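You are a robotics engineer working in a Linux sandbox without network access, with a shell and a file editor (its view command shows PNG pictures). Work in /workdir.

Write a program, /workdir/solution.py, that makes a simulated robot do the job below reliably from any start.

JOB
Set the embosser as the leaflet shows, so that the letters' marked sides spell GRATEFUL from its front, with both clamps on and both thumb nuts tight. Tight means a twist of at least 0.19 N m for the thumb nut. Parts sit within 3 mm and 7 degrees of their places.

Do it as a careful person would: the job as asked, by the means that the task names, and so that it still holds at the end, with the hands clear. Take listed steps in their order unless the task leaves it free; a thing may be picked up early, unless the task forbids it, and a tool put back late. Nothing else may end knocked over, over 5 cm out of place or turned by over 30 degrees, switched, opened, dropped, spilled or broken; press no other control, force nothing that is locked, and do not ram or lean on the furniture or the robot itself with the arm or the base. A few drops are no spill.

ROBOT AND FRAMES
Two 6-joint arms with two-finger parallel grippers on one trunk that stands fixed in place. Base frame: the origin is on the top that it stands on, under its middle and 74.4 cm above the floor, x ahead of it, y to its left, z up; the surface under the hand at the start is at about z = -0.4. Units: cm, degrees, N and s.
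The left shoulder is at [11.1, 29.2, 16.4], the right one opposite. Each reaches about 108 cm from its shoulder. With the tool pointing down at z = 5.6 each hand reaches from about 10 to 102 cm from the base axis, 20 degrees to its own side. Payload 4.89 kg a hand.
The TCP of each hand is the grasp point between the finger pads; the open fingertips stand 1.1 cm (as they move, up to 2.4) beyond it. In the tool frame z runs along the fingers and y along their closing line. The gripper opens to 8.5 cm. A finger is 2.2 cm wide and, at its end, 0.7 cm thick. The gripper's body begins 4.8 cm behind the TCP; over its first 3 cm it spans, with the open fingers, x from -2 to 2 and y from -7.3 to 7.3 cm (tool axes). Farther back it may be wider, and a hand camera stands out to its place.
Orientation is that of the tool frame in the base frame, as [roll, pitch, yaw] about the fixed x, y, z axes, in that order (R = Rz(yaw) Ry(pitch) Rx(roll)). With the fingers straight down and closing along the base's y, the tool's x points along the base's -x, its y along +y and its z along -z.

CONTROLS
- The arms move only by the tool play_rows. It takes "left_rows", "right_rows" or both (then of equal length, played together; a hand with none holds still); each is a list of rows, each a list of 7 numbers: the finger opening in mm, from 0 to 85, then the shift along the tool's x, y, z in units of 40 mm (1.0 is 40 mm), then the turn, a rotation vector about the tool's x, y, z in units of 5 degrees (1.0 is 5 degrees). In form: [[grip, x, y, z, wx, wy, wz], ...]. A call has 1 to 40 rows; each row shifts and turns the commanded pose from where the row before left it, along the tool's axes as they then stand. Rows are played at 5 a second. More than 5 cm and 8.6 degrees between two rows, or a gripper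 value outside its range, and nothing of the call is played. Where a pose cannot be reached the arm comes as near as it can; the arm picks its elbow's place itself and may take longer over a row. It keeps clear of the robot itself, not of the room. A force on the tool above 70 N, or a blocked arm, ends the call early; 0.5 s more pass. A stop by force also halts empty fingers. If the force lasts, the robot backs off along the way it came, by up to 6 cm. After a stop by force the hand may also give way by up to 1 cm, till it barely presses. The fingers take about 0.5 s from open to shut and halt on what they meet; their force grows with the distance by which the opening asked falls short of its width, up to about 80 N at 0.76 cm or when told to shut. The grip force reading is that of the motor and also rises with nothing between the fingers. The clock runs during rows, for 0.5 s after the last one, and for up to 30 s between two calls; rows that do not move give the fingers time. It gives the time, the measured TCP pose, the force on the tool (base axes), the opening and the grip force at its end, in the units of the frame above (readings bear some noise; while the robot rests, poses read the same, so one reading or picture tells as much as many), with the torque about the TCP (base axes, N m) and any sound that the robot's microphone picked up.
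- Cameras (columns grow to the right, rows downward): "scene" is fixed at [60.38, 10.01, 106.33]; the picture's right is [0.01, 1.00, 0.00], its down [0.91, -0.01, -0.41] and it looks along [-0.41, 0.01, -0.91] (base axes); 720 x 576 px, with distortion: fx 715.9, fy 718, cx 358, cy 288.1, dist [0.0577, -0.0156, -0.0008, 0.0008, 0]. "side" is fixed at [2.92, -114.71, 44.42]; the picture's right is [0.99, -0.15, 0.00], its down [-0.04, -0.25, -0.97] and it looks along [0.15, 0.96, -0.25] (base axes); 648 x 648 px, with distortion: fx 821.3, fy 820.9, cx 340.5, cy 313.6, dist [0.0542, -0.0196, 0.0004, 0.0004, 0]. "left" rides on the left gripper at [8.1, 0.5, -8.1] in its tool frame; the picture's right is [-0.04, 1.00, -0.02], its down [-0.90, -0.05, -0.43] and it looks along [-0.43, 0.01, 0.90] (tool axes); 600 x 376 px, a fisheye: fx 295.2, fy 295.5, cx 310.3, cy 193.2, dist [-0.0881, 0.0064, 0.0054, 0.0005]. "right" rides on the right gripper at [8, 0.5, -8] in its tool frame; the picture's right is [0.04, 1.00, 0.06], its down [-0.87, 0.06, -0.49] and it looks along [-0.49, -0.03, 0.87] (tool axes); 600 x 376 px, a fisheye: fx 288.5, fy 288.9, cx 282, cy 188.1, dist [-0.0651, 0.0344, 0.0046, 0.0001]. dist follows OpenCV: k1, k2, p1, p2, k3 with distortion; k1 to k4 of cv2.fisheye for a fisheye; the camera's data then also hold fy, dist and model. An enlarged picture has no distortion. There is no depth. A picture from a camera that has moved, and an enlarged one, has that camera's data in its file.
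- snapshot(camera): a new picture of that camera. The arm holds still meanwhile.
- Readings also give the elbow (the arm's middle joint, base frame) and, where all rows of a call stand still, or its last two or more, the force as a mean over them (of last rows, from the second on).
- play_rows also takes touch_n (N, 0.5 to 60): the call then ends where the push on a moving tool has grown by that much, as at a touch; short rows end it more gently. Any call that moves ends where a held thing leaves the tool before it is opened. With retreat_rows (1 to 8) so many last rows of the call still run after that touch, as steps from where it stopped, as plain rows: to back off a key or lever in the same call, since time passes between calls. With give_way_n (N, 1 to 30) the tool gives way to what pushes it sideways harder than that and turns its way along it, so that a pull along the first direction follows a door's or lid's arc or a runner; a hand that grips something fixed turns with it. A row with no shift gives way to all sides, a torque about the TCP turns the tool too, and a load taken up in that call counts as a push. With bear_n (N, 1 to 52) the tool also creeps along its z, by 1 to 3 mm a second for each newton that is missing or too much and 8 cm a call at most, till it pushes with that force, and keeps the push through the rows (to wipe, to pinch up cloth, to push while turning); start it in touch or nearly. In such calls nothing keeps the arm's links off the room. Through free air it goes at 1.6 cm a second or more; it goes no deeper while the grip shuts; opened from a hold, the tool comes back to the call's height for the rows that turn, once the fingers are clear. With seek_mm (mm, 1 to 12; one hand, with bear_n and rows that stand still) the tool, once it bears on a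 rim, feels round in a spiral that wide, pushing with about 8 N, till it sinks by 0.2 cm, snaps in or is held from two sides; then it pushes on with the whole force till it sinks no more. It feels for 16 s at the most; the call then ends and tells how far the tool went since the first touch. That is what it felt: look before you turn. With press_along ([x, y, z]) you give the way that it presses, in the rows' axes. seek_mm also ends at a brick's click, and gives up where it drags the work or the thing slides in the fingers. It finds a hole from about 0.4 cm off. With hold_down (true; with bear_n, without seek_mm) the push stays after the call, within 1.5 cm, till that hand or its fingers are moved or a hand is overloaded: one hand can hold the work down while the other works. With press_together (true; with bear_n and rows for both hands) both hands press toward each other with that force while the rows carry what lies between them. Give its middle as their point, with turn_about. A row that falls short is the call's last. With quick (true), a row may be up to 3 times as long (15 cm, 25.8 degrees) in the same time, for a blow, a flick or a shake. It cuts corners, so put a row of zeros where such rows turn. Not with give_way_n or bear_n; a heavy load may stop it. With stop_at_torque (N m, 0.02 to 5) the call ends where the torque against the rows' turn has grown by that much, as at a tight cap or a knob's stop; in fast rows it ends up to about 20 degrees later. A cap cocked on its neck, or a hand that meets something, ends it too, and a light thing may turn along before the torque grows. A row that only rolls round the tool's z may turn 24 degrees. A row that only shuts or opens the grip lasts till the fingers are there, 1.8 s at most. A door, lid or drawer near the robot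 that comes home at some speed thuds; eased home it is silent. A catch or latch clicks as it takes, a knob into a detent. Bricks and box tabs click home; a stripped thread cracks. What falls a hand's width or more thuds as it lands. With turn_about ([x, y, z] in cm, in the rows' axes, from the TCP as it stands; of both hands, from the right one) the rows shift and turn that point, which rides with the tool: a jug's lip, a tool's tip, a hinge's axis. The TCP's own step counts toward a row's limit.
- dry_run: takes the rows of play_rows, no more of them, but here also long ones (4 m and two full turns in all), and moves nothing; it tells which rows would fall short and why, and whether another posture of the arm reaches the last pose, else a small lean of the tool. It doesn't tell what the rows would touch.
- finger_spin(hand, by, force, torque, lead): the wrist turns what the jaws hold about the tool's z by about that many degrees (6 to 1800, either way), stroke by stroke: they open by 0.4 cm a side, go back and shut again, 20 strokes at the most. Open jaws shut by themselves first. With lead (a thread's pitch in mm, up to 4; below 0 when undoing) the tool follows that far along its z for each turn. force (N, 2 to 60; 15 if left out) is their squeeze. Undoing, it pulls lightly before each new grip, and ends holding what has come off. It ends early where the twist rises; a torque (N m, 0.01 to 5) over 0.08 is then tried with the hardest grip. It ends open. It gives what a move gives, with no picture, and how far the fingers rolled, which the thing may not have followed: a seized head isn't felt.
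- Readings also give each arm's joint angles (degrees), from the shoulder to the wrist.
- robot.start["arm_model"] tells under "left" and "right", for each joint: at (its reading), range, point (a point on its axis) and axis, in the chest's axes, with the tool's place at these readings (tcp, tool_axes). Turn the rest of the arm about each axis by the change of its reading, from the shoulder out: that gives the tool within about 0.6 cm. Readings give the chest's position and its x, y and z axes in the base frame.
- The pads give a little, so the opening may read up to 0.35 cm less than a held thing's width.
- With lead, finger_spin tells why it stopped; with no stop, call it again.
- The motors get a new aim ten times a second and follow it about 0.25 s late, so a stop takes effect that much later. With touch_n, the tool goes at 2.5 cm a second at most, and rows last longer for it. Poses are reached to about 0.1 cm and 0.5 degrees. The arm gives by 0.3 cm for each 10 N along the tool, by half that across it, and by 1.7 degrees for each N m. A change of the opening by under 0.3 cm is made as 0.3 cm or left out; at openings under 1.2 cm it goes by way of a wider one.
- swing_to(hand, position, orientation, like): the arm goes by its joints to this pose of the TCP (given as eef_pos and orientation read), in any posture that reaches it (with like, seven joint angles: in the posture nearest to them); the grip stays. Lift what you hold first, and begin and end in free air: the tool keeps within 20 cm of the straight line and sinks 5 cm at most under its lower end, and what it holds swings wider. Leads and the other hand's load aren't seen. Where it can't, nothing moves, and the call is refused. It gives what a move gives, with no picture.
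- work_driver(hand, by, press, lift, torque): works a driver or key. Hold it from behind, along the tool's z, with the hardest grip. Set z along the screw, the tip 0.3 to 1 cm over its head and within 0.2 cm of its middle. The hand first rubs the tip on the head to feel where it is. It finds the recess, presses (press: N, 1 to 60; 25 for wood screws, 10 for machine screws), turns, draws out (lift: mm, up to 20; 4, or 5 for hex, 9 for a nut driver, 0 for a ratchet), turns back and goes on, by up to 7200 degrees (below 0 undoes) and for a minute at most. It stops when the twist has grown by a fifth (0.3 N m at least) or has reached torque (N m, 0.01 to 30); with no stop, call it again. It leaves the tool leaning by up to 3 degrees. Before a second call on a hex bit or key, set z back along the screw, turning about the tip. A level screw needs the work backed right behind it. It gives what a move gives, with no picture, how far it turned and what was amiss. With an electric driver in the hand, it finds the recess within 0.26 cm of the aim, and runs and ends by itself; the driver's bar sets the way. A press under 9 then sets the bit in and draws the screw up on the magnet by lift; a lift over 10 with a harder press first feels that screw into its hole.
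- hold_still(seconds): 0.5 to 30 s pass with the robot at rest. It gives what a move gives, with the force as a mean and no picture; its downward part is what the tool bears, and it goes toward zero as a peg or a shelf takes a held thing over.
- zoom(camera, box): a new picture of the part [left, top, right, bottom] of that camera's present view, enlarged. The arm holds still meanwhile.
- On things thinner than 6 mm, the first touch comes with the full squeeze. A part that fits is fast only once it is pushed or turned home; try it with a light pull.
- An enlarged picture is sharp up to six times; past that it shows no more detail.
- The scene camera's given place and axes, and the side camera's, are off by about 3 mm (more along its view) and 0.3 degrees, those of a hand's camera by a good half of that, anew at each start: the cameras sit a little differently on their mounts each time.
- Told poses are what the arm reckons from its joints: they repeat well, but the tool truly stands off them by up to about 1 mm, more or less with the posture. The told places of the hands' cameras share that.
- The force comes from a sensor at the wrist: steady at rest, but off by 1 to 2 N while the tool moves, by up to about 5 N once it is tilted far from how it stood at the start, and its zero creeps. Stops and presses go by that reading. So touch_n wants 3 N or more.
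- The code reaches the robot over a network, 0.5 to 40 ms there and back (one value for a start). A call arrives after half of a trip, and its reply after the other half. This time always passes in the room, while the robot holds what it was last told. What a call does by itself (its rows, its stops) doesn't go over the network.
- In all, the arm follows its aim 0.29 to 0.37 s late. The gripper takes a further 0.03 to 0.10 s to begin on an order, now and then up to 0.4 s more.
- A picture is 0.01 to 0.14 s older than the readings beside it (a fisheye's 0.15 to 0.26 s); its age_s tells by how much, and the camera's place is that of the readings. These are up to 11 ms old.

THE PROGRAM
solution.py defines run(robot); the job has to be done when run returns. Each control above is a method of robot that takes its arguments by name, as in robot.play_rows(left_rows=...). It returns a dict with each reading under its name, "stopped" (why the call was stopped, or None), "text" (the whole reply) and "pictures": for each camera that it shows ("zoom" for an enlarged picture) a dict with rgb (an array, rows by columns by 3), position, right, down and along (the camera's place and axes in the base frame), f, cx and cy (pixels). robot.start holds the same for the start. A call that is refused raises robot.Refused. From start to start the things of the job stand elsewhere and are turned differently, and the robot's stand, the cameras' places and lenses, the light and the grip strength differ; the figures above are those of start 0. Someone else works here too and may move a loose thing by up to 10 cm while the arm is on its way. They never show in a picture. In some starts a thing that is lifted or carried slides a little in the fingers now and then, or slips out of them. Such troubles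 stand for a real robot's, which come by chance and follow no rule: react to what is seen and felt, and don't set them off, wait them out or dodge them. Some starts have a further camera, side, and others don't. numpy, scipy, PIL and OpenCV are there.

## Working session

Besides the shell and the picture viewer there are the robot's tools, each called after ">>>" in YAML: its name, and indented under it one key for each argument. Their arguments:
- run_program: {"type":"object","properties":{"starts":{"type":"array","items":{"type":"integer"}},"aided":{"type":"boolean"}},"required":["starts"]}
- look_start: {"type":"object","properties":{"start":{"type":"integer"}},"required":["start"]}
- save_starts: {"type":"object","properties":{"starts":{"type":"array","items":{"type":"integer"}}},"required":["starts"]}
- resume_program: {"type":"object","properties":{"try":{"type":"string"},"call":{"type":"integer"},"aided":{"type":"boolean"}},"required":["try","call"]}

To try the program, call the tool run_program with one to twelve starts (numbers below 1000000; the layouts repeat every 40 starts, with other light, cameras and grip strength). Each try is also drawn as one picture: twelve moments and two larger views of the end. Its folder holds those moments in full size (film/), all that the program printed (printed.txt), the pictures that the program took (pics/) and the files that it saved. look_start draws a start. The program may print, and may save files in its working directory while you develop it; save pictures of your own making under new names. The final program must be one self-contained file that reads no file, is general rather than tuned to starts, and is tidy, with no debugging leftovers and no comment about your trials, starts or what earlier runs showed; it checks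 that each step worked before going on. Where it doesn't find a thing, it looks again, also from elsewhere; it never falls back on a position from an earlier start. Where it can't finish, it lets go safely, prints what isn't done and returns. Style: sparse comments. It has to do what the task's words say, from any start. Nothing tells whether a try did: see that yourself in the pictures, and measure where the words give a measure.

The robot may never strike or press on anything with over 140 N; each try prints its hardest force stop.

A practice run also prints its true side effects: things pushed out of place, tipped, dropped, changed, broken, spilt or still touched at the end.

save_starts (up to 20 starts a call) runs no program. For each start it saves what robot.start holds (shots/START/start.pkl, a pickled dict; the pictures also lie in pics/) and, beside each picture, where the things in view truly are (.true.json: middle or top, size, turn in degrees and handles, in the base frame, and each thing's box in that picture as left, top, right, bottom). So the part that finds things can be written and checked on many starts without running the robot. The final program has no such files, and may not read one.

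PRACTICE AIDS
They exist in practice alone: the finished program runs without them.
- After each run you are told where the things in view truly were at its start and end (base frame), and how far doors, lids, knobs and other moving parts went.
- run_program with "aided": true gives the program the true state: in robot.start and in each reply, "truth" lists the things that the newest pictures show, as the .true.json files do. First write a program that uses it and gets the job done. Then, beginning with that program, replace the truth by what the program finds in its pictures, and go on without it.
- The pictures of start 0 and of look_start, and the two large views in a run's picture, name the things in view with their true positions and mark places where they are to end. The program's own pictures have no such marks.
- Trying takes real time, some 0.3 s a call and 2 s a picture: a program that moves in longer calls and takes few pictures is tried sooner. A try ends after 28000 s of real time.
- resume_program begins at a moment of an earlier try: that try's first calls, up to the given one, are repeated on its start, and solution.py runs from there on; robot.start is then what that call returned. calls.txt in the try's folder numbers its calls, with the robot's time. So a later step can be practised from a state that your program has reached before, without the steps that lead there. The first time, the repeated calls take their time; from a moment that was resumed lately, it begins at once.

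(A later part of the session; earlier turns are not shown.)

```bash
cd /workdir && wc -l src/*.py dev/hooks.py && cat build.sh && cat src/80_job.py
```

```text
  102 src/10_geom.py
   70 src/20_view.py
  221 src/30_shape.py
  148 src/40_models.py
  199 src/45_finder.py
   46 src/48_hand.py
  306 src/50_arm.py
   64 src/60_grasp.py
   57 src/65_ground.py
  313 src/70_bench.py
  151 src/75_plan.py
  278 src/80_job.py
   27 dev/hooks.py
 1982 total
#!/bin/bash
cd /workdir
if [ "$1" = final ]; then cat src/*.py | grep -v '#DEV' > solution.py; else cat src/*.py dev/hooks.py $1 > solution.py; fi
python3 -m py_compile solution.py && wc -l solution.py


# ---------------------------------------------------------------- the job

class Job:
    ROUNDS = 14     # tries at one slot, regrasps included

    def __init__(self, robot):
        self.bench = Bench(robot)
        self.planner = Planner(self.bench)
        self.held = None    # the plan of the part that was taken up and not yet let go

    # taking and leaving

    def pick(self, plan):
        bench, arm, grasp = self.bench, plan.arm, plan.grasp
        bench.use(arm)
        arm.opening = grasp.opening
        arm.go(shift(z=4) @ plan.tools[0], bench.table + 25)
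        known, plan.part = plan.part, bench.close_look(arm, plan.part)
        arm.move(shift(z=2.8) @ plan.tools[0])
        if arm.feel(plan.tools[:1], 5):
            fingers = apply(arm.pose, finger_shape(arm.opening).points)
            bench.bumps.append(fingers[fingers[:, 2] < fingers[:, 2].min() + 0.15])
            bench.forget(known, missing=True)
            raise Trouble("the fingers met something beside the part")
        bench.bumps = []
        bench.forget(known, missing=False)
        self.held = plan
        arm.squeeze(grasp.width, 40)
        note('  grip', plan.part.middle, heading(plan.part.pose[:3, 0]), arm.width, grasp.width, arm.force, arm.reply[arm.side + '_finger_force'])  #DEV
        grasp.hold = invert(plan.part.pose) @ arm.pose
        if not arm.holding or abs(arm.width - grasp.width) > 0.35:
            raise Trouble("the fingers did not close on the part")

    def carry(self, plan, pose):
        """Lifts the part just clear of what lies on its way and takes it to the pose."""
        ground, arm = self.bench.ground, plan.arm
        way = np.linspace(plan.part.middle, pose[:3, 3], 40)[:, None] + corners([(-2, -2, 0), (2, 2, 0)])
        top = np.clip(ground.tops[ground.cells(way.reshape(-1, 3))].max() - ground.level, ground.ROW, ground.JAR)
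        hang = np.linalg.norm(plan.part.shape.middle - plan.grasp.hold[:3, 3]) + 1.5
        note('  carry top', top)  #DEV
        arm.go(pose @ plan.grasp.hold, self.bench.table + top + hang + 0.9, 2.5)

    def measure_hold(self, plan, view, standing=None):
        """Looks how the part sits in the fingers now; standing gives its height, if that is known."""
        bench, arm = self.bench, plan.arm
        if not arm.holding:
            raise Trouble("the part slipped out of the fingers")
        part = replace(plan.part, pose=arm.pose @ invert(plan.grasp.hold))
        screens = bench.screens(arm, part.middle) + [(rail_shape(bench.scale), bench.rail)]
        keep('held', view=view, part=part, tool=arm.pose, width=arm.width)  #DEV
        axes = turn(z=heading(arm.pose[:3, 1]) - 90)[:3, :3]
        slides, spread = np.arange(-0.3, 0.31, 0.15), [0.15, 0.1, 0.15 * (standing is None), 0.5, 3, 1]
        if standing is not None:
            part.pose[2, 3] = standing
        seen = part.fitted([view], nudges(slides), spread, screens, axes)
        if standing is None:
            if seen.score < 0.75:
                changes = [step @ turn(y=tilt) for step in nudges(2 * slides, zs=(-1, -0.5, 0)) for tilt in range(-24, 25, 12)]
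                slid = part.fitted([view], changes, spread, screens, axes)
                note('  held0', pose_error(part.pose, seen.pose) * [1, 1, 1, 5, 5, 5], seen.score, pose_error(part.pose, slid.pose) * [1, 1, 1, 5, 5, 5], slid.score)  #DEV
                seen = slid if slid.score > seen.score + 0.02 * pose_gap(slid.pose, seen.pose) else seen
            # One picture tells the distance poorly. Along the line of sight, prefer a slide that is mostly downward.
            pads = apply(arm.pose, [0, 0, tip_reach(arm.width) - 0.6])
            slide, sight = apply(seen.pose @ invert(part.pose), pads) - pads, unit(seen.middle - view.eye)
            weighted = sight / np.square([0.06, 0.06, 0.13])
            seen.pose = shift(*-sight * (slide @ weighted) / (sight @ weighted + 0.3 ** -2)) @ seen.pose
        note('  held', pose_error(part.pose, seen.pose) * [1, 1, 1, 5, 5, 5], seen.score, bench.finder.likeness(view, seen, screens), arm.width)  #DEV
        if seen.score < 0.5:
            raise Trouble("the part has shifted too far in the fingers")
        plan.grasp.hold = invert(seen.pose) @ arm.pose
        return seen

    def release(self, arm):
        arm.grip(arm.width + 0.6)
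        self.held = None
        arm.rise(4, 1.5)

    def set_down(self, plan, pose):
        """Lowers the part at the pose until it touches, and lets it go."""
        arm = plan.arm
        if pose_gap(arm.aim, pose @ plan.grasp.hold) > 1.5:
            self.carry(plan, shift(z=2) @ pose)
        if not arm.feel([shift(z=-0.8) @ pose @ plan.grasp.hold], 4, 0.25):
            raise Trouble("the part met no ground")
        note('  set down', pose_error(pose, arm.pose @ invert(plan.grasp.hold)), arm.force)  #DEV
        self.bench.strays.append((plan.part.kind, apply(pose, plan.part.shape.middle)))
        self.release(arm)

    # filling a slot

    def insert(self, plan, slot):
        bench, arm, grasp = self.bench, plan.arm, plan.grasp
        axes = bench.rail[:3, :3]
        letter = slot.kind in WIDTHS
        # A part comes down a little to the right of the row; a clamp moves over as soon as it is beside the row.
        aside = 0.35 if letter or slot.yaw else 0.0
        over_row = (FACE_HEIGHT - slot.z) * bench.scale + 0.5
        over_stud = (STUD_HEIGHT - slot.z) * bench.scale + 0.25
        thread = 0.45 * bench.scale if slot.kind == "nut" else 0.0
        goal = plan.goal

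        def at(x, y, z):
            return shift(*axes @ [x, y, z]) @ goal

        def offset():
            return ((arm.pose @ invert(grasp.hold))[:3, 3] - goal[:3, 3]) @ axes

        self.carry(plan, at(aside, 0, over_row + 0.6))
        middle = apply(goal, plan.part.shape.middle)
        for x, y in ((0, 0), (0.13, 0), (-0.13, 0), (0.25, 0), (0, 0.12), (0, -0.12), (-0.25, 0)):
            view = arm.zoom(middle + 1.5 * UP, plan.part.shape.radius + 2.5)
            part = self.measure_hold(plan, view)
            goal = bench.drift(view, slot, bench.screens(arm, middle) + [(part.shape, part.pose)]) @ plan.goal
            tool = goal @ grasp.hold
            if clearance(tool, arm.width + 0.3, bench.obstacles(middle)) < -0.1 or arm.reach_room(tool) < 0:
                raise Trouble("the part has shifted too far in the fingers")
            arm.move(at(aside + x, y, over_row) @ grasp.hold)
            rest = arm.force
            way = [(aside + x, y, -0.6)] if letter else [(aside + x, y, over_stud), (x, y, over_stud)]
            arm.feel([at(*step) @ grasp.hold for step in way], 6 if letter else 4, 0.25)
            note('  down', offset(), arm.force - rest)  #DEV
            if offset()[2] > 0.3:
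                arm.ease_down((at(0, 0, thread - 0.3) @ grasp.hold)[2, 3], rest)
                note('  eased', offset())  #DEV
            if not arm.holding:
                raise Trouble("the part slipped out of the fingers")
            if offset()[2] < thread + 0.38:
                break
            arm.move(at(aside + x, y, over_row + 0.6) @ grasp.hold if offset()[2] > over_stud else
                     shift(z=over_row + 0.6 - offset()[2]) @ arm.aim, step=1.5)
        else:
            raise Trouble("the part did not go down into its place")
        if letter:
            self.measure_hold(plan, arm.zoom(middle, plan.part.shape.radius + 1.0), goal[2, 3] + 0.05)
            arm.feel([shift(*-(offset()[0] + 0.1) * axes[:, 0]) @ arm.aim], 8, 0.2)
            note('  side', offset(), arm.force - rest)  #DEV
        self.release(arm)
        if not bench.check(arm.zoom(middle, plan.part.shape.radius + 2.5), slot):
            raise Trouble("the part does not sit in its place")

    def fill(self, slot):
        bench, planner = self.bench, self.planner
        parts = bench.find(slot.kind)
        likely = next(planner.direct(parts, slot), None)
        part, arm = (likely.part, likely.arm) if likely else (parts[0], None)
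        if not part.inspected:
            bench.look(part.middle, arm)
            parts = bench.find(slot.kind)
        direct = planner.first_workable(planner.direct(parts, slot))
        plan = direct or planner.first_workable(planner.detours(parts, slot))
        if plan is None:
            bench.bumps = []
            for part in parts:
                bench.forget(part, missing=True)
            raise Trouble("no hand can take the part")
        note('PLAN' if direct else 'DETOUR', slot.name, plan.arm.side, plan.grasp.hold[:3, 3], 'lean', *[lean_of(t) * np.sign(t[2, 0]) for t in plan.tools], 'open', plan.grasp.opening - plan.grasp.width, 'cost', plan.grasp.cost, plan.cost, plan.goal[:3, 3], plan.goal[2, :3])  #DEV
        self.pick(plan)
        if direct:
            self.insert(plan, slot)
        else:
            self.set_down(plan, plan.goal)

    # tightening

    def tighten(self, slot):
        bench = self.bench
        arm, arc = self.planner.stroke(slot)
        note('TURN', slot.name, arm.side, len(arc), lean_of(arc[0]))  #DEV
        nut = bench.finder.part("nut", bench.rail @ slot.seen)
        width = 2 * NUT_RADIUS * bench.scale
        arm.opening = width + 0.6
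        arm.go(shift(z=3) @ arc[0], bench.table + (10 if level_gap(arm.pose[:3, 3], nut.middle) < 6 else 25))
        screens = bench.screens(arm, nut.middle) + [(nut.shape, nut.pose)]
        drift = bench.drift(arm.zoom(nut.middle, 4.5), slot, screens)
        arc = [drift @ pose for pose in arc]
        if arm.feel(arc[:1], 5):
            raise Trouble("the fingers met something beside the nut")
        stops = slips = 0
        for _ in range(450 // (len(arc) - 1) + 20):
            force = 38 + 8 * slips
            # The nut is run down lightly. Where the fingers then slip on it, the margin over 0.19 N m is let down.
            if not self.stroke(arm, arc, width, force if stops or slips else 18, 0.12):
                stops = slips = 0
            elif self.stroke(arm, arc, width, force, max(0.4 - 0.02 * slips, 0.23)):
                stops += 1
            else:
                slips += 1
            if stops == 3:
                ahead = [pose for pose in arc if pose_gap(pose, arc[-1]) < pose_gap(arm.aim, arc[-1]) - 0.3]
                arm.play(ahead[:2], 0, stop_at_torque=0.8)
                print(f"[last {len(ahead[:2])} {bool(arm.reply['stopped'])}{nut_yaw(arm)}]", end='')  #DEV
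                slot.tight = True
                break
        print()  #DEV
        self.release(arm)
        if not bench.check(arm.zoom(nut.middle, 4.5), slot) or not slot.tight:
            raise Trouble("the nut did not get tight")

    @staticmethod
    def stroke(arm, arc, width, force, twist):
        """Grips the nut at the arc's beginning and turns it along the arc; tells whether the twist was reached."""
        arm.grip(width + 0.6)
        arm.play([pose for pose in arc[::-1] if pose_gap(pose, arc[0]) < pose_gap(arm.aim, arc[0]) - 0.3] or arc[:1], 2)
        arm.settle()
        if level_gap(arm.aim[:3, 3], arc[0][:3, 3]) > 0.05:
            arm.move(arc[0])
        arm.squeeze(width, force)
        if arm.width < width - 0.3:
            raise Trouble("the nut is not between the fingers")
        stopped = arm.play(arc[1:], 0, stop_at_torque=twist) or ""
        print(f"[{twist:.2f} {'stop' if stopped else 'slip'} {pose_gap(arm.aim, arc[0]) * 5:.0f}d {arm.grip_force:.0f}N{nut_yaw(arm)}]" if stopped or twist > 0.12 else '.', end='')  #DEV
        return "asked" in stopped

    # the whole

    def back_off(self):
        """After a step that failed: puts back what is held, or notes where it fell, and lifts the hand."""
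        bench, arm, plan = self.bench, self.bench.active, self.held
        if plan is not None and arm.holding:
            try:
                self.set_down(plan, plan.part.pose)
            except Trouble:
                if arm.holding:
                    arm.feel([shift(z=bench.table + 2 - arm.aim[2, 3]) @ arm.aim], 4)
        if self.held is not None:
            behind = plan.part.middle - arm.pose[:3, 3]
            bench.strays.append((plan.part.kind, arm.pose[:3, 3] + behind * min(3.0 / np.hypot(*behind[:2] + 1e-6), 1)))
            self.release(arm)
        elif arm is not None and bench.finder is not None and arm.pose[2, 3] < bench.table + 8:
            self.release(arm)

    def work(self):
        bench = self.bench
        rounds, reviewed = Counter(), True
        while True:
            slot = next((slot for slot in bench.slots if not slot.done), None)
            name = "embosser" if bench.finder is None or not reviewed else slot.name if slot else None
            if name is None:
                return
            rounds[name] += 1
            if rounds[name] > self.ROUNDS:
                raise Lost(f"too many tries at the {name}")
            try:
                if bench.finder is None:
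                    bench.survey()
                elif not reviewed:
                    bench.review()
                    reviewed = True
                elif slot.seen is None:
                    self.fill(slot)
                else:
                    rounds[name] += 3
                    self.tighten(slot)
                    reviewed = not all(other.done for other in bench.slots)
            except Trouble as trouble:
                print(f"{name}: {trouble}")
                keep('trouble', view=bench.active.snapshot()) if bench.active else None  #DEV
                if bench.finder is not None and bench.active is not None:
                    reviewed = reviewed and not bench.near_rail(bench.active.pose[:3, 3], 4)
                self.back_off()

    def leave(self):
        self.back_off()
        self.bench.use(None)


def run(robot):
    job = Job(robot)
    for step in (job.work, job.leave):
        try:
            step()
        except (Trouble, Lost, robot.Refused) as trouble:
            print(f"Stopped: {trouble}")
    missing = [slot.name for slot in job.bench.slots if not slot.done]
    print(f"Not done: {', '.join(missing)}." if missing else "The embosser is set.")
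    finish(missing)  #DEV
```

```bash
cd /workdir && cat src/50_arm.py dev/hooks.py
```

```text
# ---------------------------------------------------------------- arms

class Arm:
    """One arm with its gripper and hand camera."""

    FOLD_LIMIT = 15.9   # least distance from shoulder to wrist
    SPIN_LIMIT, SWING_LIMIT = 168.0, 135.0
    HIGH = 38.0         # above everything on the bench
    # Bearings and radii of the way to the parking place. It leads inward, so that the low shoulder swings behind.
    LANE = [(-45, 33), (-70, 28), (-90, 27), (-110, 28), (-130, 34), (-150, 46)]

    def __init__(self, robot, side, risk):
        self.robot, self.side, self.risk = robot, side, functools.partial(risk, self)
        self.mirror = 1.0 if side == "left" else -1.0
        start = robot.start
        model = start["arm_model"][side]
        joints = np.array(model["point"]) + start["chest position"]
        axes = np.array(model["axis"])
        self.base = joints[0]
        self.upper = np.linalg.norm(np.cross(joints[3] - joints[1], axes[1]))
        self.fore = np.linalg.norm(np.cross(joints[4] - joints[3], axes[1]))
        self.offset = (joints[5] - joints[0]) @ axes[1]
        self.knuckle = abs((joints[6] - joints[5]) @ axes[5])
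        self.length = abs((np.array(model["tcp"]) - model["point"][5]) @ axes[6])
        self.read(start)
        self.aim = self.pose
        self.came = [self.pose]     # the last way's waypoints, from its end back
        self.missed = []            # goals that it failed to get to
        self.lane = [self.high_pose(*place) for place in self.LANE]
        self.opening = min(self.width, 8.5)
        self.lens = View(start["pictures"][side])
        self.mount = invert(self.pose) @ self.lens.pose
        self.fix, self.fix_share = np.eye(4), 0.5
        self.calibrate(self.lens)

    def read(self, reply):
        def value(name):
            return reply[f"{self.side}_{name}"]
        axes = Rotation.from_euler("xyz", value("orientation"), degrees=True).as_matrix()
        self.pose = frame(axes, value("eef_pos"))
        self.force = np.array(value("ft_force"))
        self.width, self.grip_force = value("gripper_width"), value("finger_force")
        self.reply = reply
        return reply

    @property
    def holding(self):
        return self.width > self.opening + 0.15

    @property
    def parked(self):
        return pose_gap(self.aim, self.lane[-1]) < 5

    # kinematics

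    def posture(self, position, axis):
        """The arm's plane (along, across), its second wrist axis and the wrist's place from the shoulder."""
        hub = position - self.length * axis - self.base
        radius = max(np.hypot(hub[0], hub[1]), abs(self.offset) + 0.01)
        along = toward(heading(hub) - np.degrees(np.arcsin(self.offset / radius)))
        across = np.cross(UP, along)
        knuckle = unit(np.cross(axis, across))
        return along, across, knuckle, hub - self.knuckle * knuckle - self.offset * across

    def spin_of(self, pose):
        knuckle = self.posture(pose[:3, 3], pose[:3, 2])[2]
        return self.mirror * heading(-knuckle @ pose[:3, :2])

    def pose_from(self, position, axis, spin):
        knuckle = self.posture(position, axis)[2]
        axes = np.stack([-knuckle, np.cross(knuckle, axis), axis], 1)
        return frame(axes, position) @ turn(z=-self.mirror * spin)

    def high_pose(self, bearing, radius):
        return self.pose_from(self.base * [1, 1, 0] + radius * toward(bearing * self.mirror) + self.HIGH * UP, -UP, 0.0)

    def rooms(self, position, axis):
        """How much farther the arm could fold, and how much farther it could stretch."""
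        along, _, _, wrist = self.posture(position, axis)
        span = np.linalg.norm(wrist)
        return min(span - self.FOLD_LIMIT, wrist @ along - 3.0), self.upper + self.fore - 1.5 - span

    def reach_room(self, pose):
        """How far the pose lies inside the arm's range; negative if outside."""
        bearing = heading(self.posture(pose[:3, 3], pose[:3, 2])[0])
        return min(*self.rooms(pose[:3, 3], pose[:3, 2]), (self.SPIN_LIMIT - abs(self.spin_of(pose))) / 3,
                   self.SWING_LIMIT - abs(bearing))

    def in_range(self, position, axis, spin):
        """The pose, moved toward or away from the arm's base as far as the arm needs."""
        for _ in range(200):
            fold, stretch = self.rooms(position, axis)
            if min(fold, stretch) > -0.2:
                break
            outward = toward(heading(position - self.length * axis - self.base))
            position = position + 0.2 * np.sign(stretch - fold) * outward
        return self.pose_from(position, axis, spin)

    def displaced(self, pose, step):
        return self.in_range(pose[:3, 3] + step, pose[:3, 2], self.spin_of(pose))

    def raised(self, pose, height):
        return self.displaced(pose, max(height - pose[2, 3], 0) * UP)

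    def hull(self, pose):
        """Low and outlying points of the gripper's body, the camera and the wrist."""
        _, across, knuckle, _ = self.posture(pose[:3, 3], pose[:3, 2])
        joints = pose[:3, 3] - np.cumsum([self.length * pose[:3, 2], self.knuckle * knuckle, self.offset * across], 0)
        balls = joints[:, None] + corners([(-4, -4, -7), (4, 4, -7)])
        return np.concatenate([*balls, *(apply(pose, corners(box)) for box in BODY_BOXES)])

    # paths

    def path(self, start, goal, step=4.0):
        """Poses along a straight line, bent to stay within the range of the arm and its wrist."""
        spins = self.spin_of(start), self.spin_of(goal)
        count = int(max(np.linalg.norm(goal[:3, 3] - start[:3, 3]) / step, abs(spins[1] - spins[0]) / 7)) + 1
        return [self.in_range((1 - t) * start[:3, 3] + t * goal[:3, 3], unit((1 - t) * start[:3, 2] + t * goal[:3, 2]),
                              (1 - t) * spins[0] + t * spins[1]) for t in np.arange(1, count) / count] + [goal]

    def route(self, goals, step=4.0):
        poses = [self.aim]
        for goal in goals:
            if pose_gap(poses[-1], goal) > 0.001:
                poses += self.path(poses[-1], goal, step)
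        return poses[1:]

    def rows(self, poses, longest=4.8, widest=8.2):
        rows, here = [], self.aim
        for pose in poses:
            change = invert(here) @ pose
            swing = turn_of(change)
            count = int(max(np.linalg.norm(change[:3, 3]) / longest, np.linalg.norm(swing) / widest)) + 1
            for i in range(count):
                step = turn(*(-swing * i / count))[:3, :3] @ change[:3, 3] / count
                rows.append([10.0 * self.opening, *(step / 4).tolist(), *(swing / count / 5).tolist()])
            here = pose
        return rows

    def still(self, count):
        return [[10.0 * self.opening, 0, 0, 0, 0, 0, 0]] * count

    def way_back(self):
        return [self.raised(self.came[0], self.aim[2, 3]), *self.came[1:]]

    def way_out(self):
        """Waypoints to a pose over the bench from which the hand can rise freely."""
        if self.parked:
            return self.lane[::-1]
        back = self.way_back()
        aside = self.displaced(back[0], 5 * toward(heading(back[0][:3, 3] - self.base)))
        leads = [self.aim], [back[0], aside], back
        return next((lead for lead in leads if self.passes([*lead, self.raised(lead[-1], self.HIGH - 12)])), leads[-1])

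    def ways_to(self, goal, heights):
        """Waypoints up to one of the heights, across, straight or swerving, and down."""
        lead = self.way_out()
        for height, swerve in itertools.product(heights, ([0, 0, 0], [10, 0, 0], [15, 0, 15])):
            first, last = self.raised(lead[-1], height), self.raised(goal, height)
            across = self.path(first, last)
            yield [*lead, first, self.displaced(across[(len(across) - 1) // 2], swerve), last, goal]

    def passes(self, way):
        """Whether the robot itself finds the way in reach and clear of its own body."""
        poses = self.route(way)
        rows = self.rows(poses[::-(len(poses) // 36 + 1)][::-1], 100, 100)
        if not rows:
            return True
        try:
            answer = self.robot.dry_run(**{f"{self.side}_rows": rows})["text"]
        except self.robot.Refused:
            return False
        if "fall short" in answer: note('dry', len(rows), answer.replace('hand would fall short', '').replace('the arm would', '')[:130])  #DEV
        return "fall short" not in answer

    def hazard(self, way):
        """How much deeper into other things than at its ends the hand may reach on the way."""
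        risks = np.minimum([self.risk(pose) for pose in [self.aim, *self.route(way)]], 50)
        return risks.max() - max(risks[0], risks[-1])

    def reaches(self, goal):
        if self.reach_room(goal) < 0.3 or sum(pose_gap(goal, other) < 5 for other in self.missed) > 1:
            return False
        return any(map(self.passes, self.ways_to(goal, [goal[2, 3] + 6])))

    # moves

    def play(self, poses, pause=3, **options):
        """Runs through the poses; tells why the arm stopped early, if it did."""
        line = [self.aim, *poses]
        rows = self.rows(poses) + self.still(pause)
        for i in range(0, len(rows), 40):
            stopped = self.read(self.robot.play_rows(**{f"{self.side}_rows": rows[i:i + 40]}, **options))["stopped"]
            if stopped:
                self.aim = nearest_on(line, self.pose)
                if 'asked' not in stopped: note('STOP', stopped, pose_error(self.aim, self.pose), self.pose[:3, 3], [l for l in self.reply['text'].split('\n') if not l.startswith(('left_', 'right_', 'chest', 'stopped')) and 'allow' not in l])  #DEV
                return stopped
        self.aim = line[-1]
        if pose_gap(self.aim, self.pose) > 0.8 + 0.01 * level_gap(line[0][:3, 3], line[-1][:3, 3]):
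            note('GAP', pose_error(self.aim, self.pose), [l for l in self.reply['text'].split('\n') if not l.startswith(('left_', 'right_', 'chest'))])  #DEV
            self.aim = self.pose
            return "it fell short"
        return None

    def move(self, *goals, step=4.5):
        start = self.aim
        stopped = self.play(self.route(goals, step))
        if stopped:
            self.came = [self.aim, start]
            if "left the tool" not in stopped:
                self.missed.append(goals[-1])
            raise Trouble(f"the {self.side} arm did not get there: {stopped}")
        self.settle()

    def settle(self):
        """Rows are relative, so the reckoned aim is drawn toward the readings to keep it from drifting."""
        offset, twist = np.split(pose_error(self.aim, self.pose) * [1, 1, 1, 5, 5, 5], 2)
        if np.linalg.norm(offset) > 0.2 or np.linalg.norm(twist) > 0.35: note('resync', offset, twist)  #DEV
        self.aim = (self.aim @ shift(*offset * (1.0 if np.linalg.norm(offset) > 0.08 else 0.5))
                    @ turn(*twist * (1.0 if np.linalg.norm(twist) > 0.35 else 0.16)))

    def go(self, goal, height, step=4.5):
        heights = dict.fromkeys([height, min(height, goal[2, 3] + 6), self.HIGH, self.HIGH - 12])
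        ways = list(self.ways_to(goal, heights))
        costs = [self.hazard(way) + 0.3 * max(way[-3][2, 3], ways[0][-3][2, 3]) + 0.3 * i for i, way in enumerate(ways)]
        way = next((ways[i] for i in np.argsort(costs) if self.passes(ways[i])), None)
        if way is None:
            self.missed.append(goal)
            if not self.parked:
                self.move(*self.way_back())
                self.came = self.came[-1:]
            raise Trouble(f"the {self.side} arm finds no way")
        if way is not ways[0] or len(way) not in (5, 10): note('way', [w is way for w in ways].index(True), len(way), 'held' * int(self.holding), np.array(costs) - min(costs), goal[:3, 3])  #DEV
        self.came = way[:-5:-1]
        self.move(*way, step=step)

    def rise(self, distance, step=4.5):
        self.move(self.displaced(self.aim, distance * UP), step=step)

    def feel(self, goals, force, step=0.4):
        """Moves through the goals until the tool touches something; tells whether it did."""
        return self.play(self.route(goals, step), 2, touch_n=force) is not None

    def ease_down(self, height, rest):
        """Steps down toward the height with a light touch, yielding sideways, so that bevels lead what is held."""
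        halts = 0
        for _ in range(40):
            push = self.force - rest
            sink = np.clip(0.035 * (3.5 - push[2]), -0.06, 0.11)
            halts = halts + 1 if sink < 0.045 else max(halts - 1, 0)
            if self.pose[2, 3] < height or halts > 5:
                break
            self.play([shift(*0.03 * np.clip(push[:2], -3, 3) * (np.linalg.norm(push) > 1.2), -sink) @ self.aim], 3)
            note('    ease', self.pose[2, 3] - height, self.force - rest)  #DEV

    def grip(self, opening):
        self.opening = float(np.clip(opening, 0.0, 8.5))
        self.play([], 3)

    def squeeze(self, width, force):
        """Closes on a thing of that width, with about that force or as hard as the fingers can."""
        for depth in (0.35, 0.67, 1.0):
            self.grip(width - depth)
            if self.grip_force > force:
                break

    def park(self):
        if not self.parked:
            self.go(self.lane[0], self.HIGH)
            self.move(*self.lane[1:])

    # camera

    def calibrate(self, view):
        """Corrects the camera's told place by where the view shows the open fingers."""
        changes = nudges((-0.25, 0, 0.25), (-0.25, 0, 0.25), (-0.3, 0.3))
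        seen, share = best_fit([view], pad_shape(self.width), self.pose, view.pose, changes, [0.2, 0.2, 0.4, 0, 0, 0.2])
        if share > self.fix_share:
            self.fix, self.fix_share = invert(self.mount) @ invert(seen) @ view.pose, share
        note('CAL', self.side, share, self.fix[:3, 3], turn_of(self.fix))  #DEV

    def viewpoints(self, target, distance, yaw, lean):
        """Poses from which the camera sees the target, each with how far it is off the wished yaw and lean."""
        ahead = self.mount[:3, 3] + distance * turn(y=-18)[:3, 2]
        for swing, tip in itertools.product(range(-90, 91, 30), range(-20, 41, 10)):
            pose = pointing_down(target, yaw + swing, tip) @ shift(*-ahead)
            if self.reach_room(pose) > 0.5:
                yield abs(swing) + abs(tip - lean), pose

    def snapshot(self):
        return View(self.robot.snapshot(camera=self.side)["pictures"][self.side], self.fix)

    def zoom(self, point, radius):
        camera = self.pose @ self.mount @ self.fix
        return zoom_on(self.robot, self.side, self.lens, camera, point, radius, self.fix)


def zoom_on(robot, name, lens, camera, point, radius, fix=np.eye(4)):
    """An enlarged picture of a ball round the point."""
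    middle = lens.project(point, camera)
    half = np.clip(lens.focal * np.arctan(radius / np.linalg.norm(camera[:3, 3] - point)), 40, min(lens.size) / 2)
    middle = np.clip(middle, half, lens.size - half)
    box = [int(round(v)) for v in (*(middle - half), *(middle + half))]
    return View(robot.zoom(camera=name, box=box)["pictures"]["zoom"], fix)


import pickle, time
KEPT = []
def note(*a): print(*[(np.round(x, 2).tolist() if isinstance(x, np.ndarray) else round(float(x), 3)) if isinstance(x, (float, np.ndarray, np.floating)) else x for x in a])
def keep(tag, **k):
    if 'view' in k:
        v = k.pop('view'); k['cam'] = {a: b for a, b in v.data.items() if a != 'rgb'}; k['campose'] = v.pose; k['sum'] = int(v.rgb.sum())
    if 'part' in k:
        p = k.pop('part'); k['kind'] = p.kind; k['pose'] = p.pose
    KEPT.append((tag, k)); pickle.dump(KEPT, open('kept.pkl', 'wb'))
def finish(missing):
    print(' ' * 2500, 'MISSING', missing, 'troubles', sum(t == 'trouble' for t, _ in KEPT), 'cpu %.0f' % time.process_time())
_run = run
class Capped:
    def __init__(self, robot): self.__dict__.update(r=robot, n=0)
    def __getattr__(self, k):
        if k in ('play_rows', 'hold_still', 'dry_run', 'finger_spin', 'zoom', 'snapshot'):
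            self.__dict__['n'] += 3 if k in ('zoom', 'snapshot') else 1
            if self.n > 2600: raise self.r.Refused('practice cap')
        return getattr(self.r, k)
def run(robot): _run(Capped(robot))
def nut_yaw(arm):
    if 'truth' not in arm.robot.start: return ''
    T = arm.robot.snapshot(camera=arm.side)['truth']
    T = [t for t in (T['things'] if isinstance(T, dict) else T) if t['name'] == 'thumb nut' and level_gap(t['centre'], arm.pose[:3, 3]) < 3]
    return f" y{T[0].get('turn', T[0].get('yaw')):.0f}" if T else ' y?'
```

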